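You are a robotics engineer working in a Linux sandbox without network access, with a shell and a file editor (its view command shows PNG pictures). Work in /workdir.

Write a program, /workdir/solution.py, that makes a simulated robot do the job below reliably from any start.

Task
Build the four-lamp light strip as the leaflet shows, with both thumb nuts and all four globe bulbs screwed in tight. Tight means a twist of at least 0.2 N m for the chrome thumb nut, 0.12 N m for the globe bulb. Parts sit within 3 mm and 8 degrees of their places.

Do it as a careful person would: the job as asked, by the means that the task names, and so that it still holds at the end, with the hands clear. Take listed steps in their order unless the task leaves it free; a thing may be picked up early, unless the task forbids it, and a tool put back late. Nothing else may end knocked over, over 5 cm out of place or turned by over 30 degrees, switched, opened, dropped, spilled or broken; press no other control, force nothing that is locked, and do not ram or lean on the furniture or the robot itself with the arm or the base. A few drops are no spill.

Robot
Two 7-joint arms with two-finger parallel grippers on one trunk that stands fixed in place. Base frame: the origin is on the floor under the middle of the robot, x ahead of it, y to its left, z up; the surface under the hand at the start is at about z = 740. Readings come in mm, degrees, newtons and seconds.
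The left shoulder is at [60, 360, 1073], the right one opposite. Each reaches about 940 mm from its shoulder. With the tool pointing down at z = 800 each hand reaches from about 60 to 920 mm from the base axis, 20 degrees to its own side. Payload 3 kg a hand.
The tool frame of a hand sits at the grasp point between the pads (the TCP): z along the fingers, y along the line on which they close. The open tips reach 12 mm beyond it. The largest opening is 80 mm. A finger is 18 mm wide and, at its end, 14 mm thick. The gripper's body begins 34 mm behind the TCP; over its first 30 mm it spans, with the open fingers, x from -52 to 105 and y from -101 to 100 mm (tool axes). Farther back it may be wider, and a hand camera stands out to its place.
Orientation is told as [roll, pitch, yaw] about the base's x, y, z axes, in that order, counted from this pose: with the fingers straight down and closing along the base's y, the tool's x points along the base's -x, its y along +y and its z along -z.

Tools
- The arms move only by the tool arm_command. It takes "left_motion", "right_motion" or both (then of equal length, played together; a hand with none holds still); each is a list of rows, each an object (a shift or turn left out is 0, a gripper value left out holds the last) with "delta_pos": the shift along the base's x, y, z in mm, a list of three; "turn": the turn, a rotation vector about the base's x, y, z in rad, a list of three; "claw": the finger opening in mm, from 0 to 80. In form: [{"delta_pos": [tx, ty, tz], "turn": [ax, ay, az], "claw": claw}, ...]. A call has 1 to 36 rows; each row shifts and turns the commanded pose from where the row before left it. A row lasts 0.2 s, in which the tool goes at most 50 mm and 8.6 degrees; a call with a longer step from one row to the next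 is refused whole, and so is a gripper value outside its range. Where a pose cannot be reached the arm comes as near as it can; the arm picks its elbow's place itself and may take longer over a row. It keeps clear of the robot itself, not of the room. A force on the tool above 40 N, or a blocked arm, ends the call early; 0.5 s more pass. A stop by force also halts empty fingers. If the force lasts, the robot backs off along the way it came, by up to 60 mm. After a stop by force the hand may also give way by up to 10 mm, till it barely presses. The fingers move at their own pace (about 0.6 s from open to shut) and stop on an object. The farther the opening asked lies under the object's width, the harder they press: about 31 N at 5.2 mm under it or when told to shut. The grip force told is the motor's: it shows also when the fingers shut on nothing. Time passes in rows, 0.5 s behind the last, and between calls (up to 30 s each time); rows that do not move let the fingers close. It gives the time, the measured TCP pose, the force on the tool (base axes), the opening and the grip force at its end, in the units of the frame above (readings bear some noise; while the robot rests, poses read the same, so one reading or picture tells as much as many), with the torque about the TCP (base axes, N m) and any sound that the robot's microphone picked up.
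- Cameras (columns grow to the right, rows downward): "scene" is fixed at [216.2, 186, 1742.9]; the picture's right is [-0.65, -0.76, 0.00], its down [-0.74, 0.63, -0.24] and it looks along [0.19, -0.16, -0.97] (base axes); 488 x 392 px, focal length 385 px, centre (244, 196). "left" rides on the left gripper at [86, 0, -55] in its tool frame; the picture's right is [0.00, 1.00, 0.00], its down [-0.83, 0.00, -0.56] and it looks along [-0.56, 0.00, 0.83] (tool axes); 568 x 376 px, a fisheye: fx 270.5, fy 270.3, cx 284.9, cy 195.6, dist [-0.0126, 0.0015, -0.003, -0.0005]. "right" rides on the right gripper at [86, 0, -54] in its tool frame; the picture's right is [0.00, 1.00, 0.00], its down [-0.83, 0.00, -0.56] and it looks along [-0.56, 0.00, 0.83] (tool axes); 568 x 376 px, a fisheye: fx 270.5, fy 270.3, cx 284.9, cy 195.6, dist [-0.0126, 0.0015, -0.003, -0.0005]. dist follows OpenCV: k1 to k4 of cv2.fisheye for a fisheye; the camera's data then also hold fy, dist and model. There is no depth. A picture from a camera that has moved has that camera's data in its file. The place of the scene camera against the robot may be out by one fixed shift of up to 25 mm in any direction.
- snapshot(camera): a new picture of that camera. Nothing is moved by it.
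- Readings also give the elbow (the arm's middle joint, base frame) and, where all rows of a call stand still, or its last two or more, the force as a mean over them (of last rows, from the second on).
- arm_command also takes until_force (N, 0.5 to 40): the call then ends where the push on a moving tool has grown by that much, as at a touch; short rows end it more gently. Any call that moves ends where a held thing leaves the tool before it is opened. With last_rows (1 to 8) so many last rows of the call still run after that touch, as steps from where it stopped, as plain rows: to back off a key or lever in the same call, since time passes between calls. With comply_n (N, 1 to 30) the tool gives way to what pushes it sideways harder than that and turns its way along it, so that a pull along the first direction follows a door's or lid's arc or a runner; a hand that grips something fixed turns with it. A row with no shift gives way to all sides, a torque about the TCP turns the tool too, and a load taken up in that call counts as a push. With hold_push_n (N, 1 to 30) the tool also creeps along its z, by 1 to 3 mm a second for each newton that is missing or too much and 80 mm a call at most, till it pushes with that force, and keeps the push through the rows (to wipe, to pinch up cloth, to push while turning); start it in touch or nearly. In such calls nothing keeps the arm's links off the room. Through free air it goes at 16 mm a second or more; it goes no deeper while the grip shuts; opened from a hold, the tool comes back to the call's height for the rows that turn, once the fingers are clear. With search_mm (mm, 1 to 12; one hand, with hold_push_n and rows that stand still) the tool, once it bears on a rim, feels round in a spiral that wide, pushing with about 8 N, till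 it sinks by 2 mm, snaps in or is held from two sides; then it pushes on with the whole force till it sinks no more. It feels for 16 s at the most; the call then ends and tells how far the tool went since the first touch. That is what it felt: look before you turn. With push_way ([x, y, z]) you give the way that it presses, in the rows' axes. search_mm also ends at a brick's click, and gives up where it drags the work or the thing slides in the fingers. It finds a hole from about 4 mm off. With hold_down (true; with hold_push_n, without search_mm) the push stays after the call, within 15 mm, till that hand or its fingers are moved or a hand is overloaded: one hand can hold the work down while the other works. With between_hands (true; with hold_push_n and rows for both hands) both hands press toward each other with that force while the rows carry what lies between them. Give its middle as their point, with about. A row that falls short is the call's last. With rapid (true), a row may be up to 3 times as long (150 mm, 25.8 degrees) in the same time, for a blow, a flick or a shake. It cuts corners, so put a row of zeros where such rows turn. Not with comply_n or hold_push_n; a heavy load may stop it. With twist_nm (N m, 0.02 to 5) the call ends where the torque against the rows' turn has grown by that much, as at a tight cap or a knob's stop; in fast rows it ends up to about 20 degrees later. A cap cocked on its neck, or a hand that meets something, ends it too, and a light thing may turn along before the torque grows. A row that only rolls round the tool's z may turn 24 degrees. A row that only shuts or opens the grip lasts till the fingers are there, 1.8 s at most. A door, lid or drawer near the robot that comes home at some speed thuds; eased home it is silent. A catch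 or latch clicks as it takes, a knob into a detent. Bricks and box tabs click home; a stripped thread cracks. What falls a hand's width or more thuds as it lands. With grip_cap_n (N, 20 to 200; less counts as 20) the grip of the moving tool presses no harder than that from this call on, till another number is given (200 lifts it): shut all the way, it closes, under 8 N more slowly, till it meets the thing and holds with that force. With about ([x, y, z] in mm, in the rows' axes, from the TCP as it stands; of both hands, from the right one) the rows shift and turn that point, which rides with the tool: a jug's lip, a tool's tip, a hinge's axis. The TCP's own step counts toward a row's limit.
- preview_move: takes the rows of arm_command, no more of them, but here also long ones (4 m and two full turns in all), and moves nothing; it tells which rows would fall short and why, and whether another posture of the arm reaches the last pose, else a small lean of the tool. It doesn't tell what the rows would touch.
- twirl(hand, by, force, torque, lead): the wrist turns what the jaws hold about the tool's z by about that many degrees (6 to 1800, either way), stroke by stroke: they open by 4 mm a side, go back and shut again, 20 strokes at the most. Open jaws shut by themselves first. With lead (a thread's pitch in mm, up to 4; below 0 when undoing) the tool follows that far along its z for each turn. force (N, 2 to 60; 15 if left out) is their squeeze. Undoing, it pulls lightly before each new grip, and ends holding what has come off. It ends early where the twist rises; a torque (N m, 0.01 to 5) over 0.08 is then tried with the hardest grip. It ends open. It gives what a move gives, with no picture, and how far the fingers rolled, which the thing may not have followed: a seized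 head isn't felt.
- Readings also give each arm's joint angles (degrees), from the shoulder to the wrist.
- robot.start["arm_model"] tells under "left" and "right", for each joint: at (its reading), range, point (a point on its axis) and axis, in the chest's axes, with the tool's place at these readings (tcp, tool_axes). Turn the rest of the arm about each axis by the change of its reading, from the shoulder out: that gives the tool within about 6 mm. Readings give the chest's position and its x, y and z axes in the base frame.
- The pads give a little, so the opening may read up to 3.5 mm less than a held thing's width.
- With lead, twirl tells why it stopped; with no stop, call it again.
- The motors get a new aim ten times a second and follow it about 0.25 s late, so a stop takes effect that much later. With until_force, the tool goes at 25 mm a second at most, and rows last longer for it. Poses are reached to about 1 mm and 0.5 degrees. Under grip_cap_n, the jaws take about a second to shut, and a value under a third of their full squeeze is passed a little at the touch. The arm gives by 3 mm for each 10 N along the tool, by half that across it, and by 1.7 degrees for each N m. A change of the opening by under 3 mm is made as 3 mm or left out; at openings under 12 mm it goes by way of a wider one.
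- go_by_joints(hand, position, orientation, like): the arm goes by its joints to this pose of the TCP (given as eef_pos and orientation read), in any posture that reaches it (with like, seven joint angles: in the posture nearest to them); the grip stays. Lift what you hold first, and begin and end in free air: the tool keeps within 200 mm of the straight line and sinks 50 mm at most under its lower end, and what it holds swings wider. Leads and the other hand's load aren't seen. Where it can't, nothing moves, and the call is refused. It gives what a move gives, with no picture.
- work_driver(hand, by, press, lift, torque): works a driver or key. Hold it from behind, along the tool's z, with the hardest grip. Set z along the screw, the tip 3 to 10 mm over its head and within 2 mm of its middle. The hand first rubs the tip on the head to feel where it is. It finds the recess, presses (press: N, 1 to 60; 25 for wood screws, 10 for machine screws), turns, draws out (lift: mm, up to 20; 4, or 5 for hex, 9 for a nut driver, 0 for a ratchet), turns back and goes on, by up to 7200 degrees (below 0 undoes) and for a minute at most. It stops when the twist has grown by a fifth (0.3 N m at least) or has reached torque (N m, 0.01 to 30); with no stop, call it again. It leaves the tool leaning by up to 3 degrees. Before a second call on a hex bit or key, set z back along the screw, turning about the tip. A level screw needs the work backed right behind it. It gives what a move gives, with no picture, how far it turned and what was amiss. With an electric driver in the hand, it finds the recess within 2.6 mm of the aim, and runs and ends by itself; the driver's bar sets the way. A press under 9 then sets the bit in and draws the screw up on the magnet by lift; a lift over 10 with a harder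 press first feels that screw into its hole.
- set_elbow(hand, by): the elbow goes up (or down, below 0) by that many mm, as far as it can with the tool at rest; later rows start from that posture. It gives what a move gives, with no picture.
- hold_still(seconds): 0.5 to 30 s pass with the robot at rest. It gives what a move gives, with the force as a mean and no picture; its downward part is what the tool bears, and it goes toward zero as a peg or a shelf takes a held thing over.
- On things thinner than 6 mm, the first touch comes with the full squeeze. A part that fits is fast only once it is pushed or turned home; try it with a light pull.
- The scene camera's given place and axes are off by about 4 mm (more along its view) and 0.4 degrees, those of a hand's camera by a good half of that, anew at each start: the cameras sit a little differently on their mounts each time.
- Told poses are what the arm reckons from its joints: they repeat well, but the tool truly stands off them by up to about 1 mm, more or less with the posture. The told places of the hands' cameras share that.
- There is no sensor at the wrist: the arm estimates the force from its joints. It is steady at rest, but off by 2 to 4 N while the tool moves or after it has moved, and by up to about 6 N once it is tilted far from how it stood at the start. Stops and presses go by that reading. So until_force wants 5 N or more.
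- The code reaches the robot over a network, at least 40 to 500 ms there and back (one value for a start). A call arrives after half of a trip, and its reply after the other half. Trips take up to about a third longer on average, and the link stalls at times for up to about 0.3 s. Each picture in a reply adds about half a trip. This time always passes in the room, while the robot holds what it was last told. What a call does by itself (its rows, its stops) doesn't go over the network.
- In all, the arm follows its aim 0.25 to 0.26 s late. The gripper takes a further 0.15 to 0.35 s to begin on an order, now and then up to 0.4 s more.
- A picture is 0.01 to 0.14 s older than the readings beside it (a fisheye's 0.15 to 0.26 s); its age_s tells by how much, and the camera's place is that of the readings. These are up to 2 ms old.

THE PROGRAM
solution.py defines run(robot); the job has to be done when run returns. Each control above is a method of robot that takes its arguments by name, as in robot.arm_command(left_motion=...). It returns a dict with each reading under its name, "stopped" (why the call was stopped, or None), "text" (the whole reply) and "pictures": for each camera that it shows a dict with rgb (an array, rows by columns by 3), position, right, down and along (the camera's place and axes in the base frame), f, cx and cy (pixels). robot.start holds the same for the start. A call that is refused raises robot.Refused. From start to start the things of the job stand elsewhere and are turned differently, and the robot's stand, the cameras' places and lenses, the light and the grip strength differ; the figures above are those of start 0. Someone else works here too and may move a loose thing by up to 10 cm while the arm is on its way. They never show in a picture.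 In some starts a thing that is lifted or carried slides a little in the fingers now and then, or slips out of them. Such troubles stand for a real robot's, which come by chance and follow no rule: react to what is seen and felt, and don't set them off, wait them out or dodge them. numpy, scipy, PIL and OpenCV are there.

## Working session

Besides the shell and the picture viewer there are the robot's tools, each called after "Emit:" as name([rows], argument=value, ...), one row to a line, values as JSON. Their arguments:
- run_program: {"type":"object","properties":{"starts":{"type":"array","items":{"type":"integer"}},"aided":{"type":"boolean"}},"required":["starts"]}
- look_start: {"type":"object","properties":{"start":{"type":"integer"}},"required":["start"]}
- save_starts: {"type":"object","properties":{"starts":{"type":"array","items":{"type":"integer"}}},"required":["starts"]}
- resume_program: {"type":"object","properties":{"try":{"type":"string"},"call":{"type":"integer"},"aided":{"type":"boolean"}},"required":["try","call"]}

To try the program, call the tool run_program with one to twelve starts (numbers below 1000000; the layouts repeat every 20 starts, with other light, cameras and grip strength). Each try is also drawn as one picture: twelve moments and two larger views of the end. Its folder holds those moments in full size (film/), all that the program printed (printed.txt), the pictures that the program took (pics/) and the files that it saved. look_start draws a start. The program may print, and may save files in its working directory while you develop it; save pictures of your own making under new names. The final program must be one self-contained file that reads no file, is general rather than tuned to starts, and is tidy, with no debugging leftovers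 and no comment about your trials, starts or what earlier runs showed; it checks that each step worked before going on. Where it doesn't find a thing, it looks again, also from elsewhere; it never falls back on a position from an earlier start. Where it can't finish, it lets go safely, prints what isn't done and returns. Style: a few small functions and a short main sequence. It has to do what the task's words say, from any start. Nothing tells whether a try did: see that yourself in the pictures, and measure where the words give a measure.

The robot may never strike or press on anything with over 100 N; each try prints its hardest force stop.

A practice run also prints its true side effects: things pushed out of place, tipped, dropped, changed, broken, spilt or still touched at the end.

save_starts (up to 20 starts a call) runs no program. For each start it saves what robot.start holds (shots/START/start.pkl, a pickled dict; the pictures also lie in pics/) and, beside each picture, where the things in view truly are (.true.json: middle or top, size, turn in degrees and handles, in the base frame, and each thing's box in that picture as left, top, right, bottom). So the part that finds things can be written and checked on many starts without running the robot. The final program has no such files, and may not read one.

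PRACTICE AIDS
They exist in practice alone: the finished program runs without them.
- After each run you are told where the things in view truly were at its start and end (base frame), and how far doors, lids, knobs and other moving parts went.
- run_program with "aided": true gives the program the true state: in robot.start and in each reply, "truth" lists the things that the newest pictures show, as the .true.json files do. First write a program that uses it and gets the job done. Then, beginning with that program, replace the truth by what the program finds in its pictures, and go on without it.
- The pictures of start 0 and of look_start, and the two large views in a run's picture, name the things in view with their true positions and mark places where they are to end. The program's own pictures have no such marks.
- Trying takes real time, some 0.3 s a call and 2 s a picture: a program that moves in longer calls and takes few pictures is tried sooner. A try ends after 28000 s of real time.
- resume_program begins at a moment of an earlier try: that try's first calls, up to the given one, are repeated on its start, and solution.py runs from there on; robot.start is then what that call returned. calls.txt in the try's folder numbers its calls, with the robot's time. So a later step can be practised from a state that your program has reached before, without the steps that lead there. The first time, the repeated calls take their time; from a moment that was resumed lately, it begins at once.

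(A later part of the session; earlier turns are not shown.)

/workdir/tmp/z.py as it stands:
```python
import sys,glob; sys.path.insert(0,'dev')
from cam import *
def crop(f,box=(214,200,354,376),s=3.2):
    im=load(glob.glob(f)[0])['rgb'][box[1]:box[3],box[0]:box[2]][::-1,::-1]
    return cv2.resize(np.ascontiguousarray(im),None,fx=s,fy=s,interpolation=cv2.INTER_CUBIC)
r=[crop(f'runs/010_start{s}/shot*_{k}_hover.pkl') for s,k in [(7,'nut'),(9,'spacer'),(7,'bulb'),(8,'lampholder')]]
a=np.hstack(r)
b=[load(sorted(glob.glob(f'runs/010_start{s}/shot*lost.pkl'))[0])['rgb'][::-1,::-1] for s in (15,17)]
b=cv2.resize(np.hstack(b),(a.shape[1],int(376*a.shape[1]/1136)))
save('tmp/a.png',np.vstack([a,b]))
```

```bash
cd /workdir && cat src/b.py
```

```text
# ---------------------------------------------------------------- seeing

class View:
    """One picture of the hand camera. mount is the camera's true place against its told one."""

    def __init__(self, picture, tool, opening, mount):
        self.picture, self.tool, self.opening, self.mount = picture, tool, opening, mount
        axes = np.array([picture["right"], picture["down"], picture["along"]]).T
        self.told = Thing(None, picture["position"], Rotation.from_matrix(axes).as_matrix())
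        self.rgb = cv2.GaussianBlur(picture["rgb"].astype(np.float32), (0, 0), 0.7)
        slope = cv2.Sobel(self.rgb, -1, 1, 0, scale=1 / 8) + 1j * cv2.Sobel(self.rgb, -1, 0, 1, scale=1 / 8)
        doubled = (slope * slope).sum(2)
        self.edges = (doubled / (np.abs(doubled) + 15 ** 2)).astype(np.complex64)
        red, blue = self.rgb[..., 0] + 8, self.rgb[..., 2] + 8
        warm = (red - blue) / (red + blue)
        self.tints = {"pale": np.clip((0.21 - warm) / 0.1, 0, 1), "brass": np.clip((warm - 0.26) / 0.08, 0, 1),
                      "dark": np.clip((150 - self.rgb.max(2)) / 50, 0, 1)}

    @property
    def eye(self):
        return self.told.world(self.mount.pos)

    def project(self, points):
        lens = self.picture
        seen = (points - self.eye) @ (self.told.axes @ self.mount.axes)
        aside = np.hypot(seen[..., 0], seen[..., 1]) + 1e-9
        angle = np.arctan2(aside, seen[..., 2])
        scale = angle * np.polyval([*lens["dist"][::-1], 1], np.minimum(angle * angle, 2)) / aside
        return seen[..., :2] * scale[..., None] * [lens["f"], lens["fy"]] + [lens["cx"], lens["cy"]]

    def sample(self, image, points):
        pixels = np.rint(self.project(points)).astype(int)
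        return image[pixels[..., 1].clip(0, image.shape[0] - 1), pixels[..., 0].clip(0, image.shape[1] - 1)]

    def outline(self, thing, others=(), spacing=2.0):
        """The visible points on a thing's edges: places, pixels, normals, and their share of all that face us."""
        kind, eye, lens = thing.kind, thing.local(self.eye), self.picture
        points, ways = beads([line for solid in kind.solids for line in contours(solid, eye)] + kind.marks, spacing)
        facing = ~np.any([hides(solid, points, eye, -0.15) for solid in kind.solids], 0)
        points, ways = thing.world(points[facing]), ways[facing] @ thing.axes.T
        pixels = self.project(points)
        seen = (pixels > 5).all(1) & (pixels < np.array(self.rgb.shape[1::-1]) - 6).all(1)
        seen &= np.hypot(*(pixels - [lens["cx"], lens["cy"]]).T) < 1.02 * lens["f"]
        screens = [(other, other.kind.solids) for other in others if other is not thing]
        for screen, solids in screens + [(self.tool, hand_solids(self.opening)[:-3])]:
            local, eye = screen.local(points), screen.local(self.eye)
            for solid in solids:
                seen &= ~hides(solid, local, eye, 0.3)
        points, pixels = points[seen], pixels[seen]
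        normals = (self.project(points + 0.1 * ways[seen]) - pixels) @ [1j, -1]
        return points, pixels, normals / (np.abs(normals) + 1e-12), seen.sum() / max(len(seen), 1)

    def nearest_edges(self, pixels, normals, reach):
        """How far along each normal the picture has an edge, and how sure that is."""
        steps = np.arange(-3 * reach - 1, 3 * reach + 1.1, 0.5)
        probes = (pixels @ [1, 1j])[:, None] + normals[:, None] * steps
        colours = cv2.remap(self.rgb, np.float32(probes.real), np.float32(probes.imag), cv2.INTER_CUBIC,
                            borderMode=cv2.BORDER_REPLICATE)
        change = np.linalg.norm(colours[:, 2:] - colours[:, :-2], axis=2)
        before, here, after = change[:, :-2], change[:, 1:-1], change[:, 2:]
        peak = (here > before) & (here >= after)
        offsets = steps[2:-2] + peak * 0.25 * (before - after) / np.minimum(before - 2 * here + after, -1e-6)
        trust = peak * here ** 2 / (here ** 2 + 15 ** 2) * np.exp(-0.5 * (offsets / reach) ** 2)
        best = np.arange(len(pixels)), trust.argmax(1)
        return offsets[best], trust[best]

    def equations(self, thing, others, reach):
        """Normal equations for the small shift and turn of a thing that would lay its outline on the edges."""
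        points, pixels, normals, _ = self.outline(thing, others)
        if not len(points):
            return np.zeros((6, 6)), np.zeros(6)
        offsets, trust = self.nearest_edges(pixels, normals, reach)
        rates = (((self.project(points[:, None] + 0.01 * LEVEL) - pixels[:, None]) @ [100, 100j])
                 * normals.conj()[:, None]).real
        rates = np.c_[rates, np.cross(points - thing.pos, rates)]
        weighted = 0.1 * trust * rates.T  # neighbouring points share their errors
        return weighted @ rates, weighted @ offsets

    def scan(self, kind, axes, spots, edges, others=()):
        """How well the picture matches a kind of thing at each of many spots."""
        tint = self.sample(self.tints[kind.tint], spots[:, None] + kind.core @ axes.T).mean(1)
        hopeful = np.flatnonzero(tint > 0.3)
        tiles = np.rint((spots[hopeful] - spots.mean(0)) / (50 + kind.radius)) @ [1, 1e2, 1e4]
        scores = np.zeros(len(spots))
        for tile in np.unique(tiles):
            some = hopeful[tiles == tile]
            model = Thing(kind, spots[some].mean(0), axes)
            points, _, normals, share = self.outline(model, others, 2 + kind.radius / 12)
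            if share > 0.1:
                found = self.sample(edges, points + (spots[some] - model.pos)[:, None])
                scores[some] = (found * normals.conj() ** 2).real.mean(1) * min(1, share / 0.5)
        return scores * np.minimum(1, tint / 0.5)

    def softened(self, blur, known=()):
        """The edges, blurred by so many pixels, without those that known things explain."""
        explained = np.zeros(self.edges.shape, np.uint8)
        for thing in known:
            columns, rows = np.rint(self.outline(thing, known, 0.7)[1]).astype(int).T
            explained[rows, columns] = 1
        edges = self.edges * (1 - cv2.dilate(explained, np.ones((5, 5))))
        return cv2.GaussianBlur(edges.real, (0, 0), blur) + 1j * cv2.GaussianBlur(edges.imag, (0, 0), blur)


def evidence(views, thing, others):
    """How well a thing's outline lies on edges (0 to 1), and the share of it that is in sight."""
    matches, shares = [[0.0]], []
    for view in views:
        points, _, normals, share = view.outline(thing, others)
        matches.append((view.sample(view.edges, points) * normals.conj() ** 2).real)
        shares.append(share)
    return np.concatenate(matches).mean(), max(shares)


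def likeness(view, thing, others):
    """Like the evidence, but the edges have to run both ways, and a thing that is mostly out of sight counts less."""
    points, _, normals, share = view.outline(thing, others)
    match = (view.sample(view.edges, points) * normals.conj() ** 2).real
    weights = (normals[:, None] * np.exp(1j * ANGLES[:24:3])).real ** 4
    return np.sqrt(np.maximum(match @ weights / (weights.sum(0) + 1e-9), 0)).mean() ** 2 * min(1, 2 * share)


def refine(views, thing, others, play, frame=LEVEL, reaches=(2.5, 2, 1.5, 1, 1)):
    """Lays a thing's outline on the edges. play: how far it may shift (mm) and turn (degrees) in frame's axes."""
    frame = block_diag(frame, frame)
    stiffness = frame @ np.diag((np.r_[play[:3], np.radians(play[3:])] + 1e-6) ** -2.0) @ frame.T
    moved = np.zeros(6)
    for reach in reaches:
        terms = [view.equations(thing, others, reach) for view in views]
        step = np.linalg.solve(stiffness + sum(t[0] for t in terms), sum(t[1] for t in terms) - stiffness @ moved)
        thing.shift(step)
        moved += step


def lattice(middle, spans, spacing):
    ticks = [spacing * np.arange(-int(span / spacing), int(span / spacing) + 1) for span in spans]
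    return np.stack(np.meshgrid(*ticks), -1).reshape(-1, 3) + middle


def snap(view, thing, others, spans, turns=(0,), frame=LEVEL):
    """Moves a thing to its best match within spans (mm in frame's axes) and turns (degrees about the upright)."""
    spots, edges = thing.pos + lattice(0, spans, 1.0) @ frame.T, view.softened(1.2)
    others = [other for other in others if other is not thing]
    scores = np.array([view.scan(thing.kind, turned(turn) @ thing.axes, spots, edges, others) for turn in turns])
    if scores.max() > 0.1:
        turn, spot = np.unravel_index(scores.argmax(), scores.shape)
        thing.pos, thing.axes = spots[spot], turned(turns[turn]) @ thing.axes


def postures(kind, tilts=(), spacing=20):
    """The axes that a kind of thing may have: upright, and tilted every way."""
    yaws = np.arange(0, kind.period, min(15, 600 / kind.radius)) if kind.period else [0]
    return [turned(yaw) for yaw in yaws] + [turned(yaw, tilt) for tilt in tilts if tilt <= kind.steepest
                                            for yaw in range(0, 360, spacing)]


def search(views, kind, known, spots, all_axes, count, tipping=0, blur=1.5):
    """The best matches for a kind of thing with its middle near one of the spots, as (score, thing), best first."""
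    edges = [view.softened(blur + kind.radius / 150, known) for view in views]
    guesses = []
    for axes in all_axes:
        places = spots - kind.height / 2 * axes[:, 2]
        scores = np.mean([view.scan(kind, axes, places, e) for view, e in zip(views, edges)], 0)
        for _ in range(count + 2):
            best = scores.argmax()
            guesses.append((scores[best], Thing(kind, places[best], axes)))
            scores[np.hypot(*(places - places[best])[:, :2].T) < 14] = -1
    guesses = sorted(guesses, key=lambda guess: -guess[0])[:4 * count + 6]
    matches = []
    for _, thing in guesses:
        refine(views, thing, known, [5, 5, 5, tipping, tipping, 15], reaches=(3, 2, 2, 1.5, 1.5, 1, 1, 1))
        matches.append((np.mean([likeness(view, thing, known) for view in views]), thing))
    distinct = []
    for score, thing in sorted(matches, key=lambda match: -match[0]):
        if all(np.linalg.norm(thing.middle - other.middle) > 15 for _, other in distinct):
            distinct.append((score, thing))
    return distinct[:count]


def search_anyhow(views, kind, known, middle, spans):
    """The best match for a thing in any posture: first roughly where it is, then closely how it lies."""
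    spots = lattice(middle, spans, 4 + kind.radius / 80)
    rough = search(views, kind, known, spots, postures(kind, [90], 30), 3, tipping=10, blur=2.5)
    spots = np.vstack([lattice(thing.middle, [9, 9, 9], 3) for _, thing in rough])
    close = search(views, kind, known, spots, postures(kind, range(18, 181, 18)), 2, tipping=15)
    return max(rough + close, key=lambda match: match[0] + 0.03 * (not match[1].fallen))


def bulb_axes(views, globe, others):
    """The axes that put a bulb's neck where the pictures show one. Where they show none, it is upright."""
    centre, turns = globe.world(BULB.grip * UP), np.mgrid[0:360:2.5, 0:130:2].reshape(2, -1).T
    axes = Rotation.from_euler("ZY", turns, degrees=True).apply(UP)
    spine = centre + axes[:, None] * (NECK[:, :1] - BULB.grip)
    screens = [(thing, solid) for thing in [globe, *others] for solid in thing.kind.solids
               if gap(solid, thing.local(centre[None])) < 60]
    scores = np.zeros(len(turns))
    for view, side in product(views, (1, -1)):
        aside = np.cross(axes, centre - view.eye)
        points = spine + side * (aside / np.linalg.norm(aside, axis=1, keepdims=True))[:, None] * NECK[:, 1:]
        ways = np.angle(np.gradient(view.project(points) @ [1, 1j], axis=1))
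        match = -(view.sample(view.softened(0.8), points) * np.exp(-2j * ways)).real
        hidden = np.any([hides(solid, thing.local(points.reshape(-1, 3)), thing.local(view.eye), 0.3)
                         for thing, solid in screens], 0)
        scores += ((match - 0.25) * ~hidden.reshape(match.shape)).sum(1)
    return turned(*turns[scores.argmax()]) if scores.max() > max(scores[0], 0) + 2 else LEVEL


def follow_cap(view, bulb):
    """Turns a bulb about its globe till its cap lies where a picture shows it."""
    centre, globe = bulb.grasp_point, Thing(GLOBE, bulb.pos, bulb.axes)
    caps = [Thing(CAP, centre, turned(0, *tips) @ bulb.axes) for tips in product(range(-15, 16, 5), repeat=2)]
    for cap in caps:
        refine([view], cap, [globe], [0, 0, 0, 4, 4, 0], reaches=(3, 2, 1.5, 1))
    bulb.axes = max(caps, key=lambda cap: likeness(view, cap, [globe])).axes
    bulb.pos = centre - BULB.grip * bulb.axes[:, 2]


def calibrate(views, things, mount, reaches):
    """Adjusts the camera's mount, the board's height and the places of the things on it to all the views."""
    size = 7 + 3 * len(things)
    for reach in reaches:
        normal, pull = 0.001 * np.eye(size), np.zeros(size)
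        for view, (i, thing) in product(views, enumerate(things)):
            twist = np.zeros((6, size))  # how each unknown moves the thing as the camera sees it
            twist[:, :6] = -block_diag(view.told.axes, view.told.axes)
            twist[:3, 3:6] = np.cross(thing.pos - view.eye, view.told.axes.T).T
            twist[2, 6] = twist[0, 7 + 3 * i] = twist[1, 8 + 3 * i] = 1
            twist[5, 9 + 3 * i] = thing.kind.period > 0
            weights, pulls = view.equations(thing, things, reach)
            normal += twist.T @ weights @ twist
            pull += twist.T @ pulls
        step = np.linalg.solve(normal, pull)
        mount.shift(step[:6])
        for thing, (x, y, turn) in zip(things, step[7:].reshape(-1, 3)):
            thing.shift(np.array([x, y, step[6], 0, 0, turn]))


def follow(view, things, others):
    """Shifts and turns things as one, by a little, to where a picture shows them."""
    stiffness, moved = np.diag([1, 1, np.radians(0.3) ** -2]) / 4, np.zeros(3)
    twists = np.zeros((len(things), 6, 3))
    twists[:, 0, 0] = twists[:, 1, 1] = twists[:, 5, 2] = 1
    twists[:, :3, 2] = np.cross(UP, [thing.pos - things[0].pos for thing in things])
    for reach in (4, 3, 2, 1.5, 1, 1):
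        normal, pull = stiffness.copy(), -stiffness @ moved
        for thing, twist in zip(things, twists):
            weights, pulls = view.equations(thing, others, reach)
            normal += twist.T @ weights @ twist
            pull += twist.T @ pulls
        step = np.linalg.solve(normal, pull)
        moved += step
        for thing, twist in zip(things, twists):
            thing.shift(twist @ step)
```

```bash
cd /workdir && cat src/c.py
```

```text
# ---------------------------------------------------------------- the arm

ELBOW_IN = [0, 15, 38, 124, -12, 44, 30]  # joint angles from which the hand also gets close to the shoulder


class Slipped(Exception):
    """The held part, which is the argument, has left the fingers."""


class Hand:
    """One hand. pos and angles (yaw, pitch, roll) are its commanded pose; the yaw is counted without wrapping."""

    def __init__(self, robot, side):
        self.robot, self.side, self.state = robot, side, robot.start
        self.pos, self.angles = self.read("eef_pos"), self.read("orientation")[::-1]

    def read(self, name):
        return np.array(self.state[f"{self.side}_{name}"], float)

    @property
    def tool(self):
        return Thing(None, self.read("eef_pos"), turned(*self.read("orientation")[::-1]) @ DOWN)

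    def send(self, rows, **guard):
        self.state = self.robot.arm_command(**{f"{self.side}_motion": rows}, **guard)
        return not self.state["stopped"] and "out of reach" not in self.state["text"]

    def rows(self, pos, angles, pace, turn=7):
        count = int(max(1, np.ceil(np.linalg.norm(pos - self.pos) / pace),
                        np.ceil(np.linalg.norm(angles - self.angles) / turn)))
        axes = [turned(*a) for a in np.linspace(self.angles, angles, count + 1)]
        return [{"delta_pos": ((pos - self.pos) / count).tolist(),
                 "turn": Rotation.from_matrix(after @ before.T).as_rotvec().tolist()}
                for before, after in zip(axes, axes[1:])]

    def move(self, pos, angles=None, pace=30, claw=None, rest=0, **guard):
        """Goes straight to a pose at pace mm a row. Tells whether it got there without being stopped."""
        pos, angles = np.array(pos, float), self.angles if angles is None else np.array(angles, float)
        rows = self.rows(pos, angles, pace) + [{}] * rest
        if claw is not None:
            rows[0]["claw"] = float(claw)
        wrist = self.read("joint angles")[6]
        if all(self.send(rows[i:i + 36], **guard) for i in range(0, len(rows), 36)):
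            self.pos, self.angles = pos, angles
            if np.linalg.norm(self.read("eef_pos") - pos) > 6:  # the arm fell short, unreported
                self.trust_readings(1)
            return True
        if guard:
            self.pos[2] = self.read("eef_pos")[2]  # guarded moves go straight down
        else:
            self.angles = self.angles + [self.read("joint angles")[6] - wrist, 0, 0]
            self.trust_readings(1)
        return False

    def trust_readings(self, share):
        """Draws the commanded pose that we reckon with toward the measured one."""
        self.pos = self.pos + share * (self.read("eef_pos") - self.pos)
        self.angles = self.angles + share * wrap(self.read("orientation")[::-1] - self.angles)

    def grip(self, opening):
        self.send([{"claw": float(opening)}])

    def turn_exactly(self, yaw):
        """Sets the yaw finely. The wrist leaves out small steps, so it goes there by a detour."""
        for _ in range(4):
            miss = wrap(yaw - self.read("orientation")[2])
            if abs(miss) < 0.12:
                break
            angles = self.angles + [miss, 0, 0]
            self.move(self.pos, angles + [2, 0, 0])
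            self.move(self.pos, angles, rest=1)

    def wobble_down(self, depth):
        """Sinks slowly while swaying to all sides, so that rims that meet slip past each other."""
        beats = np.arange(2 * int(depth) + 1)
        sway = 1.2 * np.sin(beats * np.pi / 2) * np.exp(1j * beats * np.pi / 5)
        steps = np.diff(np.c_[sway.real, sway.imag, -beats / 2], axis=0)
        if self.send([{"delta_pos": step.tolist()} for step in steps], until_force=14):
            self.pos = self.pos + steps.sum(0)
        else:
            self.pos = self.read("eef_pos")

    def twirl(self, thread):
        """Screws on for a while. Tells how far the fingers rolled, and whether the twist was reached."""
        wrist = self.read("joint angles")[6]
        self.state = self.robot.twirl(hand=self.side, by=1800, force=15, torque=thread.torque, lead=thread.lead)
        self.angles = self.angles + [self.read("joint angles")[6] - wrist, 0, 0]
        self.trust_readings(1)
        return self.state["fingers rolled"], "torque asked for" in self.state["text"]

    def reaches(self, pos, angles):
        """Whether the arm gets from here to a pose, with some turn of the wrist to spare."""
        rows = self.rows(pos, angles + [8 * np.sign(angles[0] + 100), 0, 0], 100, 30)
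        return "every row is in reach" in self.robot.preview_move(**{f"{self.side}_motion": rows})["text"]


class Bench:
    """The working hand and all that is known of the things. grasp is the held part's place in the tool's frame."""

    def __init__(self, robot):
        self.robot, self.hand = robot, Hand(robot, "left")
        self.mount = Thing(None, np.zeros(3))
        self.things, self.fixtures, self.loose, self.overviews = [], [], [], []
        self.pan = self.board = self.held = self.grasp = self.width = self.origin = None
        self.spare_spot = np.full(3, np.inf)
        self.board_z = TABLE_Z + BOARD_THICKNESS

    def others(self, *things):
        return [other for other in self.things if other not in things]

    def hold(self, part):
        """Notes a part as gripped, and where it came from. The jaws have centred it, and squared all but a globe."""
        tool, height = self.hand.tool, BULB.grip if part.kind is BULB else part.kind.height / 2
        axes = tool.seeing(part).axes
        if part.kind is not BULB:
            square = axes[:, 2] * ([1, 0, 1] if abs(axes[1, 2]) < 0.7 else [0, 1, 0])
            axes = Rotation.align_vectors([square], [axes[:, 2]])[0].as_matrix() @ axes
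        self.grasp = Thing(part.kind, tool.local(part.world(height * UP)) * [1, 0, 1] - height * axes[:, 2], axes)
        self.held, self.origin, self.width = part, tool.carrying(self.grasp), self.hand.read("opening")

    def move(self, *pose, **how):
        """Moves the hand, and the held part with it."""
        arrived = self.hand.move(*pose, **how)
        if self.held:
            carried = self.hand.tool.carrying(self.grasp)
            self.held.pos, self.held.axes = carried.pos, carried.axes
            if self.hand.read("opening") < self.width - 6 or "left the tool" in self.hand.state["text"]:
                part, self.held = self.held, None
                part.pos[2] = self.board_z
                raise Slipped(part)
        if not arrived and "until_force" not in how:
            raise Failure("the arm was stopped on its way")
        return arrived

    def lower(self, z):
        """Goes down to a height, but no farther than to a touch."""
        return self.move([*self.hand.pos[:2], z], pace=3, until_force=7)

    def look(self):
        """A picture; the hand has to be at rest."""
        picture = self.robot.snapshot(camera="left")["pictures"]["left"]
        return View(picture, self.hand.tool, float(self.hand.read("opening")), self.mount)

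    def look_closely(self):
        """A picture, with everything that rests on the board brought in line with it."""
        view = self.look()
        follow(view, self.others(self.held), self.things)
        return view

    def clearance(self, pos, angles, opening, *parts, with_held=False):
        """The room between the hand at a pose and everything but some parts."""
        tool, things = Thing(None, pos, turned(*angles) @ DOWN), self.others(*parts) + self.fixtures
        things += [self.board] if pos[2] < self.board_z + 12 else []
        points = np.vstack([np.empty((0, 3))] + [thing.world(thing.kind.skin) for thing in things])
        points = points[np.linalg.norm(points - pos, axis=1) < 280]
        gaps = [gap(solid, tool.local(points)) for solid in hand_solids(opening)]
        if with_held and self.held:
            local = tool.carrying(self.grasp).local(points)
            gaps += [gap(solid, local) - 4 for solid in self.held.kind.solids]
        return np.concatenate(gaps).min(initial=100)

    def travel(self, pos, angles, claw=None):
        """Goes up, across and down to a pose, no higher than the things on the way call for, and comes to rest."""
        hand, pos = self.hand, np.array(pos, float)
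        opening = max(claw or 0, hand.read("opening"))
        count = 2 + int(np.linalg.norm(pos - hand.pos) / 15 + np.linalg.norm(angles - hand.angles) / 10)
        path = list(zip(np.linspace(hand.pos, pos, count), np.linspace(hand.angles, angles, count)))
        z = max(hand.pos[2], pos[2])
        while any(self.clearance([*p[:2], z], a, opening, self.held, with_held=True) < 11 for p, a in path):
            z += 4
        if z > hand.pos[2] + 1:
            self.move([*hand.pos[:2], z], pace=10 if self.held else 30)
        pace = 20 if self.held else 40
        if z > pos[2] + 1:
            self.move([*pos[:2], z], angles, pace, claw)
            self.move(pos, pace=pace / 2, rest=3)
        else:
            self.move(pos, angles, pace, claw, rest=3)
        hand.trust_readings(1 if np.linalg.norm(hand.read("eef_pos") - hand.pos) > 1.2 else 0.4)

    def unwind(self):
        """Swings the elbow back if it has wound outward, or round toward the ends of the shoulder's joints."""
        hand, (first, _, third, *_) = self.hand, self.hand.read("joint angles")
        if abs(first) > 75 or not 5 < third < 75:
            self.travel(self.pan.pos + [60, 0, 200], np.zeros(3))
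            with suppress(self.robot.Refused):
                hand.state = self.robot.go_by_joints(hand=hand.side, position=hand.pos.tolist(),
                                                     orientation=[0, 0, 0], like=ELBOW_IN)
                hand.trust_readings(1)

    def look_from(self, pos, yaw, pitch):
        """A picture from a pose, or from as near to it as the arm reaches."""
        pos, angles = np.array(pos, float), np.array([yaw, pitch, 0.0])
        for _ in range(5):
            if self.hand.reaches(pos, angles):
                break
            pos[:2] += ([450, 100] - pos[:2]) / 6
        self.travel(pos, angles, 80)
        return self.look()
```

```bash
cd /workdir && cat src/d.py
```

```text
# ---------------------------------------------------------------- finding the parts

SURE = 0.38  # the match that counts as having found a thing


def survey(bench):
    """Finds the whole kit and calibrates the camera on it."""
    views = bench.overviews
    for viewpoints in ([(520, 0, 360, 22), (480, 200, 240, 15), (480, -100, 240, 15)],
                       [(420, 100, 400, 15), (560, 250, 300, 25), (560, -150, 300, 25)]):
        views[:] = [bench.look_from([x, y, TABLE_Z + z], 0, pitch) for x, y, z, pitch in viewpoints]
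        found = []
        for kind, count in KIT.items():
            spots = lattice([500, 0, bench.board_z + kind.height / 2], [280, 450, 0], 2.5 + kind.radius / 80)
            matches = search(views[1:2] if kind.radius > 100 else views, kind, found, spots, postures(kind), count)
            found += [thing for score, thing in matches if score > SURE]
        if len(found) == sum(KIT.values()):
            break
    else:
        raise Failure("some parts of the kit can't be seen")
    bench.things, bench.pan, bench.loose = found, found[0], found[1:]
    level = np.median([thing.pos[2] for thing in found])
    for thing in found:
        thing.pos[2], thing.axes = level, turned(thing.yaw)
    views = views + [bench.look_from(bench.pan.pos + [x, 0, z], yaw, pitch) for x, z, yaw, pitch in (
        (15, 150, 0, 25), (-85, 130, 0, -15), (0, 130, 0, 0), (0, 130, -90, 0), (0, 150, -180, 0))]
    calibrate(views, found, bench.mount, (6, 5, 4, 3, 2, 1.5, 1, 1))
    bench.board_z, side = bench.pan.pos[2], bench.pan.local(nearest(found, NUT, bench.pan.pos).pos)[1]
    bench.board = Thing(BOARD, bench.pan.pos, turned(bench.pan.yaw + 180 * (side < 0)))
    bench.fixtures = [Thing(PEG, spacer.pos) for spacer in found if spacer.kind is SPACER]
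    bench.fixtures += [Thing(RACK, (bulb.pos + nearest(bench.others(bulb), BULB, bulb.pos).pos) / 2, bench.pan.axes)
                       for bulb in found if bulb.kind is BULB]


def nearest(things, kind, point):
    return min((thing for thing in things if thing.kind is kind), key=lambda t: np.linalg.norm(t.pos - point))


def find_again(bench, part):
    """Looks for a part that isn't where it was, standing or fallen, in ever wider circles."""
    around = np.r_[part.middle[:2], bench.board_z + 15 + part.kind.height / 2]
    for span, height, yaws in ((130, 130, (0, 0, -90)), (200, 190, (-45, -135, -180)), (420, 300, (0, 0, -90))):
        middle = np.clip(around, [370, -220, 0], [520, 500, np.inf])
        views = [bench.look_from([*(middle + turned(yaw) @ [40, side * height / 2, 0])[:2], bench.board_z + height],
                                 yaw, 15) for yaw, side in zip(yaws, (1, -1, 0))]
        score, match = search_anyhow(views, part.kind, bench.others(part), around, [span, span, 32])
        if score > SURE:
            part.pos, part.axes = match.pos, match.axes
            if part.kind is BULB:
                inspect_bulb(bench, part)
            elif not part.fallen and np.radians(part.tilt) * part.kind.radius < 4:
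                settle(bench, part)
            return
    raise Failure(f"a {part.kind.name} is lost")


def inspect_bulb(bench, bulb):
    """Finds out which way a bulb points by looking under its globe from three sides."""
    above, others = np.r_[bulb.grasp_point[:2], bench.board_z + 130], bench.others(bulb)
    views = [bench.look_from(above + turned(yaw) @ [-85, 0, 0], yaw, 0) for yaw in (-90, -25, 40)]
    globe = Thing(GLOBE, bulb.grasp_point - BULB.grip * UP)
    refine(views, globe, others, [3, 3, 3, 0, 0, 0])
    bulb.axes = bulb_axes(views, globe, others + bench.fixtures)
    bulb.pos = globe.pos + BULB.grip * (UP - bulb.axes[:, 2])


def settle(bench, part):
    """Puts an upright part level, and on the board or the table if it is that near to one."""
    part.pos, part.axes = part.middle - part.kind.height / 2 * UP, turned(part.yaw)
    for ground in (bench.board_z, bench.board_z - BOARD_THICKNESS):
        if abs(part.pos[2] - ground) < 2.5:
            part.pos[2] = ground


def measure(bench, view, part):
    """Measures a resting part in a close picture. Tells whether it is there."""
    others, turns = bench.others(part), part.kind.period or part.fallen
    seen = Thing(part.kind, part.pos, part.axes)
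    refine([view], seen, others, [1, 1, 0, 0, 0, 3 * bool(turns)])
    if evidence([view], seen, others)[0] < SURE + 0.1:
        snap(view, seen, others, [10, 10, 0], (0, -4, 4, -8, 8) if turns else (0,))
        refine([view], seen, others, [2, 2, 0, 0, 0, 3 * bool(turns)])
    if evidence([view], seen, others)[0] < SURE - 0.08:
        return False
    part.pos, part.axes = seen.pos, seen.axes
    return True


def gone(bench, view, part):
    """Whether a picture shows plainly that a part has left its place."""
    others = bench.others(part)
    match, share = evidence([view], part, others)
    return share > 0.8 and match < 0.2 and not measure(bench, view, Thing(part.kind, part.pos, part.axes))


# ---------------------------------------------------------------- picking and placing

NUDGES = [(0, 0), (0, 0), (0.7, 0), (-0.7, 0), (0, 0.7), (0, -0.7), (1.1, 1.1), (-1.1, -1.1), (1.1, -1.1),
          (-1.1, 1.1), (2, 0), (-2, 0), (0, 2), (0, -2)]


def handiest(bench, poses, part):
    """The index of the hand pose (pos, angles, opening) in reach with the best room for the hand and the wrist."""
    def merit(i):
        room, yaw = bench.clearance(*poses[i], part), poses[i][1][0]
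        if part.fallen and not bench.held:
            return min(room, 2) - i / 50
        swing = abs(yaw - bench.hand.angles[0]) * part.kind.radius * bool(bench.held)
        return min(room, 5) + min(room, 12) / 10 - abs(yaw) / 120 - swing / 20000
    for i in sorted(range(len(poses)), key=merit, reverse=True):
        if -190 < poses[i][1][0] < 80 and bench.hand.reaches(poses[i][0] + 10 * UP, poses[i][1]):
            return i
    raise Failure(f"a {part.kind.name} is out of reach")


def grasp_poses(bench, part):
    """The ways to take a part: from above, but a bulb that was laid out for it from behind its globe."""
    kind = part.kind
    if not part.fallen:
        yaws = [wrap(part.yaw + 70, 180) - 70] if kind is COVER else range(-180, 46, 15)
        return [(part.grasp_point, np.array([yaw, 0.0, 0.0]), min(80, kind.width + 18)) for yaw in yaws]
    heading, heights = np.degrees(np.arctan2(part.axes[1, 2], part.axes[0, 2])), part.world(kind.skin)[:, 2]
    if kind is BULB and np.linalg.norm(part.middle - bench.spare_spot) < 70 and abs(heading) < 45:
        return [(part.grasp_point, np.array([heading, 57, 0]), kind.width + 18)]
    ways = [(turn, part.grasp_point, kind.width + 14) for turn in (180, 0)]  # best with its top toward the camera
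    if kind is not BULB and 70 < part.tilt < 110:
        ways += [(turn, point, kind.width + 14) for point in (part.middle, part.pos) for turn in (180, 0)]
        ways += [(turn, part.middle, kind.height + 12) for turn in (90, -90)]
    lowest = [-np.inf, -np.inf, max(heights.min() + 13.5, heights.max() - 25)]
    return [(np.maximum(point, lowest) + turned(heading) @ [0, aside, lift],
             np.array([wrap(heading + turn + 100) - 100, 0, 0]), opening)
            for lift in (0, 3) for turn, point, opening in ways for aside in (0, 4, -4)]


def first_to_take(bench, part):
    """The part itself if the fingers have room round it, or else a loose neighbour that is in their way."""
    poses, small = grasp_poses(bench, part), [other for other in bench.loose if other.kind is not COVER]
    near = sorted(set(small) - {part}, key=lambda other: np.linalg.norm(other.middle - part.middle))[:4]
    for moved in [(part,), *combinations(near, 1), *combinations(near, 2)]:
        if any(bench.clearance(*pose, part, *moved) > 0.5 for pose in poses):
            return moved[0]
    return part


def still_there(bench, view, part):
    """Measures a part in a picture, and looks for it and for any other loose part that has left its place."""
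    missing = [] if measure(bench, view, part) else [part]
    missing += [other for other in bench.loose if other is not part and gone(bench, view, other)]
    for other in missing:
        find_again(bench, other)
    return not missing


def pick(bench, part):
    """Takes a part, looking twice on the way down. Tells whether it is in the fingers."""
    hand, kind, poses = bench.hand, part.kind, grasp_poses(bench, part)
    pos, angles, opening = poses[handiest(bench, poses, part)]
    top, offset = part.world(kind.skin)[:, 2].max(), pos - part.middle
    bench.travel([*pos[:2], top + 65], angles, opening)
    if not still_there(bench, bench.look_closely(), part):
        return False
    bench.move([*(part.middle + offset)[:2], top + 24], pace=10, rest=3)
    if not still_there(bench, bench.look(), part):
        return False
    bench.move([*(part.middle + offset)[:2], hand.pos[2]], squared(hand.angles, part))
    if not bench.lower(pos[2]):
        bench.move(hand.pos + 1.5 * UP)
    if hand.pos[2] < pos[2] + 10:
        hand.grip(0)
        if hand.read("opening") > min(kind.width, kind.height) - 6:
            bench.hold(part)
            return True
        hand.grip(opening)
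    else:  # something stands under a fingertip: another turn of the hand is tried next
        bench.fixtures += [Thing(PEG, hand.tool.world([0, side * (opening / 2 + 7), 26])) for side in (1, -1)]
    find_again(bench, part)
    return False


def squared(angles, part):
    """The hand's angles, turned a little so that its pads lie flat on a part that calls for that."""
    way = part.axes[:, 2] if part.fallen else part.axes[:, 0]
    off = wrap(np.degrees(np.arctan2(way[1], way[0])) - angles[0], 90)
    return angles + [off * (part.fallen or part.kind is COVER), 0, 0]


def measure_grasp(bench, view, bumped):
    """Measures how the held part sits in the fingers: it may have slid down or aside, or tipped between the pads."""
    kind, others, frame = bench.held.kind, bench.others(bench.held), turned(bench.hand.angles[0])
    slides = kind is COVER or (bumped and kind is not NUT)  # chrome shows too little of its outline for this
    tips, spin = slides and kind is not BULB, 3 * bool(kind.period)
    known = view.tool.carrying(bench.grasp)
    refine([view], known, others, [0.3, 0.5, 3, 0.3, 2 if tips else 0.3, spin], frame)
    guesses = [view.tool.carrying(Thing(None, 9 * UP, turned(0, tip)).carrying(bench.grasp))
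               for tip in (np.arange(-10, 11, 2.5) if tips else [0])]
    for guess in guesses:
        snap(view, guess, others, [6 * slides, 0, 11], frame=frame)
        refine([view], guess, others, [2 if slides else 0.3, 0.5, 3, 0.3, 2 if tips else 0.3, spin], frame)
    trust = 0.04 if bumped and slides else 0.1
    seen = max([known, *guesses], key=lambda guess: evidence([view], guess, others)[0] + trust * (guess is known))
    if kind is BULB and bumped:
        follow_cap(view, seen)
    bench.grasp = view.tool.seeing(seen)


def seat_of(bench, step, along, view=None):
    """Where a part is let into the strip (a screwed one goes deeper later), measured anew if a picture is given."""
    spot = bench.pan.world([along, 0, 0])
    guide = bench.pan if step.guide is PAN else nearest(bench.things, HOLDER, spot)
    seen = Thing(step.guide, guide.pos, guide.axes)
    if view:
        refine([view], seen, [bench.held] if step.guide is SOCKET else bench.others(guide), [0.5, 0.5, 0, 0, 0, 0])
    spot = seen.world([along * (step.guide is PAN), 0, 0])
    height = step.foot + (step.thread.depth if step.thread else 0)
    return Thing(step.kind, [*spot[:2], bench.board_z + height], bench.pan.axes)


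def sight_holder(bench, along):
    """Measures where a lampholder stands, for it has play in its pocket."""
    holder = nearest(bench.things, HOLDER, bench.pan.world([along, 0, 0]))
    bench.travel(holder.pos + 100 * UP, np.zeros(3))
    view, socket = bench.look_closely(), Thing(SOCKET, holder.pos)
    snap(view, socket, [], [3, 3, 0])
    refine([view], socket, [], [1, 1, 0, 0, 0, 0])
    holder.pos = socket.pos


def hand_pose(bench, pos, axes):
    """The pose of the hand that gives the held part a place."""
    tool_axes = axes @ bench.grasp.axes.T
    yaw, pitch, roll = Rotation.from_matrix(tool_axes @ DOWN).as_euler("xyz", degrees=True)[::-1]
    return pos - tool_axes @ bench.grasp.pos, np.array([wrap(yaw + 70) - 70, pitch, roll])


def askew(bench):
    """Whether the held part is too far out of line with the fingers to be set in."""
    return 180 - bench.grasp.tilt > (32 if bench.held.kind is BULB else 16)


def insert(bench, step, along):
    """Sets the held part on its seat, trying round the aim if it catches on a rim. Tells whether it went in."""
    hand, part, seat = bench.hand, bench.held, seat_of(bench, step, along)
    hover = (bench.board_z + step.entry - seat.pos[2] + (40 if part.kind is BULB else 16)) * UP
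    turns = [turned(turn) for turn in range(0, 360, part.kind.period or 15)]
    poses = [(*hand_pose(bench, seat.pos, turn @ seat.axes), part.kind.width + 11) for turn in turns]
    choice = handiest(bench, poses, part)
    bench.travel(poses[choice][0] + hover, poses[choice][1])
    for bumps, nudge in enumerate(NUDGES):
        view = bench.look_closely()
        measure_grasp(bench, view, bumps > 0)
        if askew(bench):
            break
        seat = seat_of(bench, step, along, view)
        pos, angles = hand_pose(bench, seat.pos + [*nudge, 0], turns[choice] @ seat.axes)
        bench.move(pos + hover, angles, pace=6, rest=1)
        if part.kind is COVER:
            hand.turn_exactly(angles[0])
            if bench.lower(pos[2] + 28):
                hand.wobble_down(16)
        for _ in range(2):
            bench.lower(pos[2] - 2.5)
            if hand.read("eef_pos")[2] < pos[2] + 2:
                return True
        bench.move([*hand.pos[:2], pos[2] + hover[2]], pace=8, rest=3)
    return False


def let_go(bench):
    """Opens the fingers a little if they grip, and draws the hand up."""
    bench.held = None
    if bench.hand.read("finger_force") > 5:
        bench.hand.grip(min(80, bench.hand.read("opening") + 11))
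    bench.move(bench.hand.pos + 55 * UP, pace=12, rest=3)


def pose_to_set_down(bench, spot, angles):
    """Where the hand puts the held part down on a spot, as gently as its bulk allows."""
    tool = Thing(None, [0, 0, 0], turned(*angles) @ DOWN)
    part = tool.carrying(bench.grasp)
    hand_low = min(tool.world(skin(solid, 200))[:, 2].min() for solid in hand_solids(0))
    bearing = GLOBE if part.kind is BULB else part.kind  # a bulb's neck gives way till the globe lies
    return spot - np.r_[part.middle[:2], min(part.world(bearing.skin)[:, 2].min() + 1, hand_low - 2)]


def free_spot(bench, angles):
    """A bare place on the table, beside the kit, where the hand can put the held part down at these angles."""
    view = bench.overviews[1]
    clutter = np.abs(view.softened(1.5))
    spots = lattice([410, 420, bench.board_z - BOARD_THICKNESS], [20, 160, 0], 20)
    for spot in sorted(spots, key=lambda s: view.sample(clutter, lattice(s + [60, 0, 0], [140, 135, 0], 5)).mean()):
        pos = pose_to_set_down(bench, spot, angles)
        if bench.clearance(pos, angles, 40, bench.held) > 20 and bench.hand.reaches(pos, angles):
            return spot
    raise Failure(f"there is no room to put a {bench.held.kind.name} down")


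def angles_to_set_down(bench):
    """The hand's angles that tip a fallen part upright, or else lay it out to be taken the right way round.

    The hand tips with its fingers toward the robot, which keeps the forearm high.
    """
    kind, (ahead, aside, down) = bench.held.kind, bench.grasp.axes[:, 2]
    bearing, held_at = np.degrees(np.arctan2(aside, ahead)), bench.grasp.local(np.zeros(3))[2]
    if kind is BULB:
        return np.array([wrap(bearing - 90) - 85, 0, 0] if askew(bench) else [0, 57, 0.0])
    if (abs(bearing) < 30 and held_at > kind.grip - 4) or down > 0.9:
        return np.array([15, np.clip(np.degrees(np.arccos(-down)) - kind.lean, 0, 72), 0])
    return np.array([bearing / 2 - 80, 0, 0])


def set_aside(bench):
    """Puts the held part down to be taken anew: the cover where it lay, any other on a free spot."""
    part = bench.held
    if part.kind is COVER:
        pos, angles = hand_pose(bench, bench.origin.pos - UP, bench.origin.axes)
    else:
        angles = angles_to_set_down(bench)
        bench.spare_spot = free_spot(bench, angles)
        pos = pose_to_set_down(bench, bench.spare_spot, angles)
    bench.travel(pos + 30 * UP, angles)
    bench.lower(pos[2])
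    let_go(bench)
    find_again(bench, part)


def seated(part, seat):
    off = wrap(part.yaw - seat.yaw, part.kind.period) if part.kind.period else 0
    return np.linalg.norm(part.pos - seat.pos) < 2.8 and part.tilt < 8 and abs(off) < 6


def bring(bench, part, step, along):
    """One try at bringing a part to its seat. Afterwards its place is known, wherever it has got to."""
    bench.unwind()
    if step.guide is not PAN:
        sight_holder(bench, along)
    if not pick(bench, first_to_take(bench, part)):
        return
    if bench.held is not part or askew(bench) or not insert(bench, step, along):
        set_aside(bench)
    elif step.thread:
        part.pos, part.axes = seat_of(bench, step, along).pos, LEVEL
    else:
        let_go(bench)
        part.pos[2], part.axes = bench.board_z + step.foot, turned(part.yaw)
        if not (measure(bench, bench.look_closely(), part) and seated(part, seat_of(bench, step, along))):
            find_again(bench, part)


def place(bench, step, along):
    """Puts a part on its seat, finding it again whenever it is moved, slips or falls."""
    part = nearest(bench.loose, step.kind, seat_of(bench, step, along).pos)
    for _ in range(12):
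        try:
            bring(bench, part, step, along)
        except Slipped as slip:
            find_again(bench, *slip.args)
        if seated(part, seat_of(bench, step, along)):
            bench.loose.remove(part)
            return part
    raise Failure(f"a {part.kind.name} doesn't go into its place")


# ---------------------------------------------------------------- screwing

def nip_up(hand):
    """Turns a nut on with the hardest grip. Tells whether the pads rode over its corners, which takes 0.3 N m."""
    hand.grip(0)
    openings = []
    for _ in range(14):
        hand.move(hand.pos, hand.angles - [8, 0, 0])
        openings.append(hand.read("opening"))
    hand.grip(NUT.width + 13)
    return np.ptp(openings[-6:]) > 0.7


def screw_in(bench, part, thread):
    """Screws a seated part down until it has made its turns and is tight."""
    hand, upright = bench.hand, np.array([-60.0, 0, 0])
    if not bench.held or np.linalg.norm(hand.read("eef_pos") - part.grasp_point) > 3.5 or np.hypot(*hand.angles[1:]) > 3:
        let_go(bench)
        bench.travel(part.grasp_point + 50 * UP, upright, part.kind.width + 14)
        if not bench.lower(part.grasp_point[2]):
            raise Failure(f"the fingers can't get round a {part.kind.name}")
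    bench.held, start, share = None, part.pos, 0
    for _ in range(7):
        rolled, twisted = hand.twirl(thread)
        share += rolled / 360 * thread.lead / thread.depth
        part.pos = start - min(share, 1) * thread.depth * UP
        bench.move(part.grasp_point, upright if part.kind is NUT else hand.angles * [1, 0, 0])
        if twisted and share > 0.9 and (part.kind is not NUT or nip_up(hand)):
            let_go(bench)
            return
    raise Failure(f"a {part.kind.name} doesn't come tight")


# ---------------------------------------------------------------- the job

def clear_away(bench):
    """Puts down what is held, and lifts the hand clear of the work."""
    try:
        if bench.held in bench.loose:
            set_aside(bench)
        let_go(bench)
    except (Failure, Slipped):
        bench.hand.grip(min(80, bench.hand.read("opening") + 11))
    bench.hand.move([*bench.hand.pos[:2], bench.board_z + 260])


def run(robot):
    bench, to_do = Bench(robot), [(step, along) for step in STEPS for along in step.places]
    try:
        Hand(robot, "right").move([320, -580, TABLE_Z + 340])
        survey(bench)
        while to_do:
            step, along = to_do[0]
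            part = place(bench, step, along)
            if step.thread:
                screw_in(bench, part, step.thread)
            to_do.pop(0)
    except (Failure, robot.Refused) as trouble:
        print(f"Stopped: {trouble}. Not fitted:", ", ".join(step.kind.name for step, _ in to_do))
    clear_away(bench)
```

```bash
cd /workdir && cat src/z.py && cat dev/lib.py && cat dev/t28.py && ls -t dev | head -20 && ls | head -60
```

```text
# ---- development wrapper
import pickle, time, functools
np.set_printoptions(precision=2, suppress=True, linewidth=200)
_LOG = open('log.txt', 'w'); _B = [None]; _N = [0]; _TR = [None]
def log(*a, loud=False):
    t = _B[0].hand.state['time_s'] if _B[0] else 0
    print('%6.1f' % t, *a, file=_LOG, flush=True)
    if loud: print('%.0f' % t, *a)
def _ts(t): return '%s %s yaw %.2f tilt %.1f' % (t.kind.name if t.kind else '', t.pos, t.yaw, t.tilt) + (' mid %s' % t.middle if t.tilt > 10 else '')
_WORD = {'lampholder': 'lampholder', 'spacer': 'spacer', 'thumb nut': 'nut', 'sleeve': 'sleeve', 'bulb': 'bulb', 'cover': 'cover', 'back pan': 'pan'}
def _true(t):
    T = [o for o in (_TR[0] or []) if _WORD[t.kind.name] in o['name']]
    if not T: return ''
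    o = min(T, key=lambda o: np.linalg.norm(np.array(o['centre']) - t.world([0, 0, t.kind.height / 2])))
    return 'TRUE %s foot %s yaw %s tilt %s' % (o['centre'], o['foot_top_z'][0], o['yaw'], o['tilt'])
def _look(self):
    rep = self.robot.snapshot(camera='left'); p = rep['pictures']['left']; _TR[0] = rep.get('truth')
    v = View(p, self.hand.tool, float(self.hand.read('opening')), self.mount)
    d = dict(p); d['state'] = {k: x for k, x in self.hand.state.items() if k != 'pictures'}; d['truth'] = _TR[0]
    d['things'] = [(t.kind.name, t.pos.copy(), t.axes.copy()) for t in self.things]; d['mount'] = (self.mount.pos, self.mount.axes)
    d['held'] = self.things.index(self.held) if self.held else None
    pickle.dump(d, open('v%03d.pkl' % _N[0], 'wb')); log('look', _N[0], v.tool.pos, self.hand.read('orientation'), 'cmd', self.hand.pos, self.hand.angles); _N[0] += 1
    return v
Bench.look = _look
def _hook(owner, name, after):
    f = getattr(owner, name) if owner else globals()[name]
    @functools.wraps(f)
    def g(*a, **k):
        t0 = time.time(); r = f(*a, **k); after(r, time.time() - t0, *a, **k); return r
    setattr(owner, name, g) if owner else globals().__setitem__(name, g)
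_hook(Bench, '__init__', lambda r, dt, b, robot: _B.__setitem__(0, b))
def _extra(st): return ' | '.join(l[:230] for l in st['text'].split('\n') if not l.startswith(('stops so far', 'time_s', 'left_', 'right_', 'chest', 'left joints', 'right joints', 'truth')))
def _send(r, dt, h, rows, **g):
    x = _extra(h.state)
    if x and not g: log('  reply', h.read('eef_pos'), h.read('opening'), x, loud=not r)
_hook(Hand, 'send', _send)
_hook(Bench, 'lower', lambda r, dt, b, z, **k: log('  lower', '%.1f' % z, r, b.hand.read('eef_pos'), 'F', b.hand.read('force'), _extra(b.hand.state)[:110]))
_hook(Hand, 'twirl', lambda r, dt, h, t: log('  twirl', r, h.read('eef_pos'), h.read('orientation'), h.angles, _extra(h.state)))
_hook(None, 'survey', lambda r, dt, b: log('survey %.0fs' % dt, 'mount', b.mount.pos, 'board %.2f' % b.board_z, _ts(b.pan)))
_hook(None, 'search', lambda r, dt, v, kind, *a, **k: log('  search %.0fs' % dt, [('%.2f' % s, _ts(t)) for s, t in r]))
_hook(None, 'find_again', lambda r, dt, b, p: log('FOUND AGAIN', _ts(p), _true(p), loud=True))
_hook(None, 'measure', lambda r, dt, b, v, p: log('  measure', r, _ts(p), np.array(evidence([v], p, b.others(p) if p in b.things else [])), _true(p)))
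_hook(Bench, 'hold', lambda r, dt, b, p: log('  hold', b.width, b.grasp.pos))
_hook(None, 'measure_grasp', lambda r, dt, b, v, *k: log('  grasp', b.grasp.pos, 'axis', b.grasp.axes[:, 2] * 57.3, _ts(v.tool.carrying(b.grasp)), np.array(evidence([v], v.tool.carrying(b.grasp), b.others(b.held))), _true(b.held)))
_hook(None, 'seat_of', lambda r, dt, b, s, a, view=None: view and log('  seat', _ts(r)))
_hook(None, 'insert', lambda r, dt, b, s, a: log('  inserted', r))
_hook(None, 'place', lambda r, dt, b, s, a: log('DONE', s.kind.name, a, 'real %.0fs' % dt))
_hook(None, 'screw_in', lambda r, dt, b, p, t: log('TIGHT', 'real %.0fs' % dt))
_hook(None, 'nip_up', lambda r, dt, h: log('  nip', r))
_hook(None, 'follow', lambda r, dt, v, T, O: log('  follow', _ts(T[0])))
_hook(Hand, 'turn_exactly', lambda r, dt, h, y: log('  exact %.2f' % y, h.read('orientation'), h.read('eef_pos')))
_hook(Hand, 'wobble_down', lambda r, dt, h, y: log('  wobble', h.read('eef_pos'), h.read('force'), h.read('ft_torque'), _extra(h.state)[:60]))
_hook(None, 'sight_holder', lambda r, dt, b, a: log('  sight', _ts(nearest(b.things, HOLDER, b.pan.world([a, 0, 0]))), _true(nearest(b.things, HOLDER, b.pan.world([a, 0, 0])))))
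_hook(Bench, 'travel', lambda r, dt, b, p, a, *k, **kw: abs(a[1]) > 30 and log('  tilted', p, a, b.hand.read('joint angles'), 'elbow', b.hand.read('elbow')))
_hook(None, 'set_aside', lambda r, dt, b: log('SET ASIDE', loud=True))
_hook(None, 'first_to_take', lambda r, dt, b, p: r is not p and log('IN THE WAY', _ts(r), loud=True))

_hook(Bench, 'unwind', lambda r, dt, b: log('  joints', b.hand.read('joint angles'), 'UNWOUND' if abs(b.hand.pos[2] - b.board_z - 200) < 3 else ''))
_hook(None, 'inspect_bulb', lambda r, dt, b, p: log('  inspected', _ts(p), p.axes[:, 2], _true(p)))
import pickle,glob,time,sys
exec(open('/workdir/src/a.py').read()+open('/workdir/src/b.py').read())
np.set_printoptions(precision=2,suppress=True,linewidth=170)
DOWN=np.diag([-1.,1.,-1.])
def load(f,mount):
    p=pickle.load(open(f,'rb')); st=p['state']
    return View(p,Thing(None,st['left_eef_pos'],turned(*st['left_orientation'][::-1])@DOWN),st['left_opening'],mount)
def layout():
    R=turned(90)
    T=[Thing(HOLDER,(333,y,752),R) for y in(220,155,-55,-120)]+[Thing(SPACER,(333,y,752)) for y in(85,15)]+[Thing(NUT,(397,y,752)) for y in(85,15)]
    T+=[Thing(SLEEVE,(397,y,752)) for y in(222,155,-55,-122)]+[Thing(BULB,(x,y,752)) for x in(335,419) for y in(295,-195)]
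    return T+[Thing(COVER,(573,50,752),R),Thing(PAN,(485,50,752),R)]
def err(t,T):
    o=min([o for o in T if o.kind is t.kind],key=lambda o:np.linalg.norm(o.pos-t.pos)); return t.pos-o.pos
def draw(v,things,sc=3,crop=None):
    im=cv2.resize(v.picture['rgb'],None,fx=sc,fy=sc,interpolation=cv2.INTER_CUBIC)
    for t in things:
        for u in v.outline(t,things,1.5)[1]: cv2.circle(im,tuple(np.round(((u+.5)*sc-.5)*16).astype(int)),12,(0,255,0) if t.kind is not PAN else(255,0,0),-1,cv2.LINE_AA,4)
    if crop is not None:
        u=(v.project(np.array(crop[0],float))*sc).astype(int); im=cv2.getRectSubPix(im,crop[1],(int(u[0]),int(u[1])))
    return np.ascontiguousarray(im[::-1,::-1,::-1])
KINDS={k.name:k for k in globals().values() if isinstance(k,Kind)} if False else {}
for _k in list(globals().values()):
    if isinstance(_k,Kind): KINDS[_k.name]=_k
def loadv(f):
    p=pickle.load(open(f,'rb')); v=load(f,Thing(None,*p['mount']))
    T=[Thing(KINDS[n],a,b) for n,a,b in p['things'] if n in KINDS]
    return v,T,(T[p['held']] if p['held'] is not None else None),p['truth']
def tru(truth,t):
    w={'thumb nut':'nut','back pan':'pan'}.get(t.kind.name,t.kind.name)
    T=[o for o in truth or [] if w in o['name']]
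    return min(T,key=lambda o:np.linalg.norm(np.array(o['centre'][:2])-t.pos[:2]))['centre'] if T else None
exec(open('/workdir/dev/lib.py').read()); exec(open('/workdir/src/c.py').read()); exec(open('/workdir/src/d.py').read())
import collections
b=Bench.__new__(Bench); T=layout(); b.pan=T[-1]; b.things=T; b.loose=T[:-1]; b.board_z=752; b.held=None; b.spare_spot=np.full(3,np.inf)
b.board=Thing(BOARD,b.pan.pos,turned(90)); b.fixtures=[Thing(PEG,s.pos) for s in T if s.kind is SPACER]+[Thing(RACK,(377,y,752),turned(90)) for y in(295,-195)]
T2=b.things; b.things=[t for t in T if t.kind not in (HOLDER,SPACER,NUT)]
for t in b.things:
    if t.kind is SLEEVE: print(t.kind.name,t.pos,"%.1f"%max(b.clearance(*p,t) for p in grasp_poses(b,t)))
b.things=T2
rng=np.random.default_rng(1)
for kind,z in ((HOLDER,12.85),(SPACER,7.9)):
    part=[t for t in T if t.kind is kind][2 if kind is HOLDER else 0]; home=part.pos; C=collections.Counter(); n=0
    pts=np.vstack([o.world(o.kind.skin) for o in b.others(part)+b.fixtures])
    while n<60:
        part.axes=turned(rng.uniform(0,360),90); part.pos=np.array([rng.uniform(320,460),rng.uniform(-150,250),752+z])-kind.height/2*part.axes[:,2]
        g=min(gap(s,part.local(pts)).min() for s in kind.solids)
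        if not 0<g<4: continue
        n+=1; poses=grasp_poses(b,part); rooms=np.array([b.clearance(*p,part) for p in poses]); old=np.r_[rooms[:6],rooms[-6:]].max()
        f=first_to_take(b,part)
        C['old ok']+=old>0.5; C['new ok']+=rooms.max()>0.5; C['moved']+=f is not part; C['stuck']+=rooms.max()<=0.5 and f is part
        if rooms.max()<=0.5 and f is part: print(part.middle,part.yaw,rooms.max())
    print(kind.name,C); part.pos,part.axes=home,LEVEL
t28.py
e_drop.py
e_reach.py
t26.py
t27.py
t25.py
t24.py
held.pkl
t23.py
c_drop.py
t22.py
e_restore.py
e_unw.py
t21.py
t20.py
t19.py
t18.py
t17.py
t16.py
show.py
__pycache__
dev
m.png
m1.png
mk.sh
pics
runs
shots
solution.py
src
src_026
src_034
start0
tmp
```

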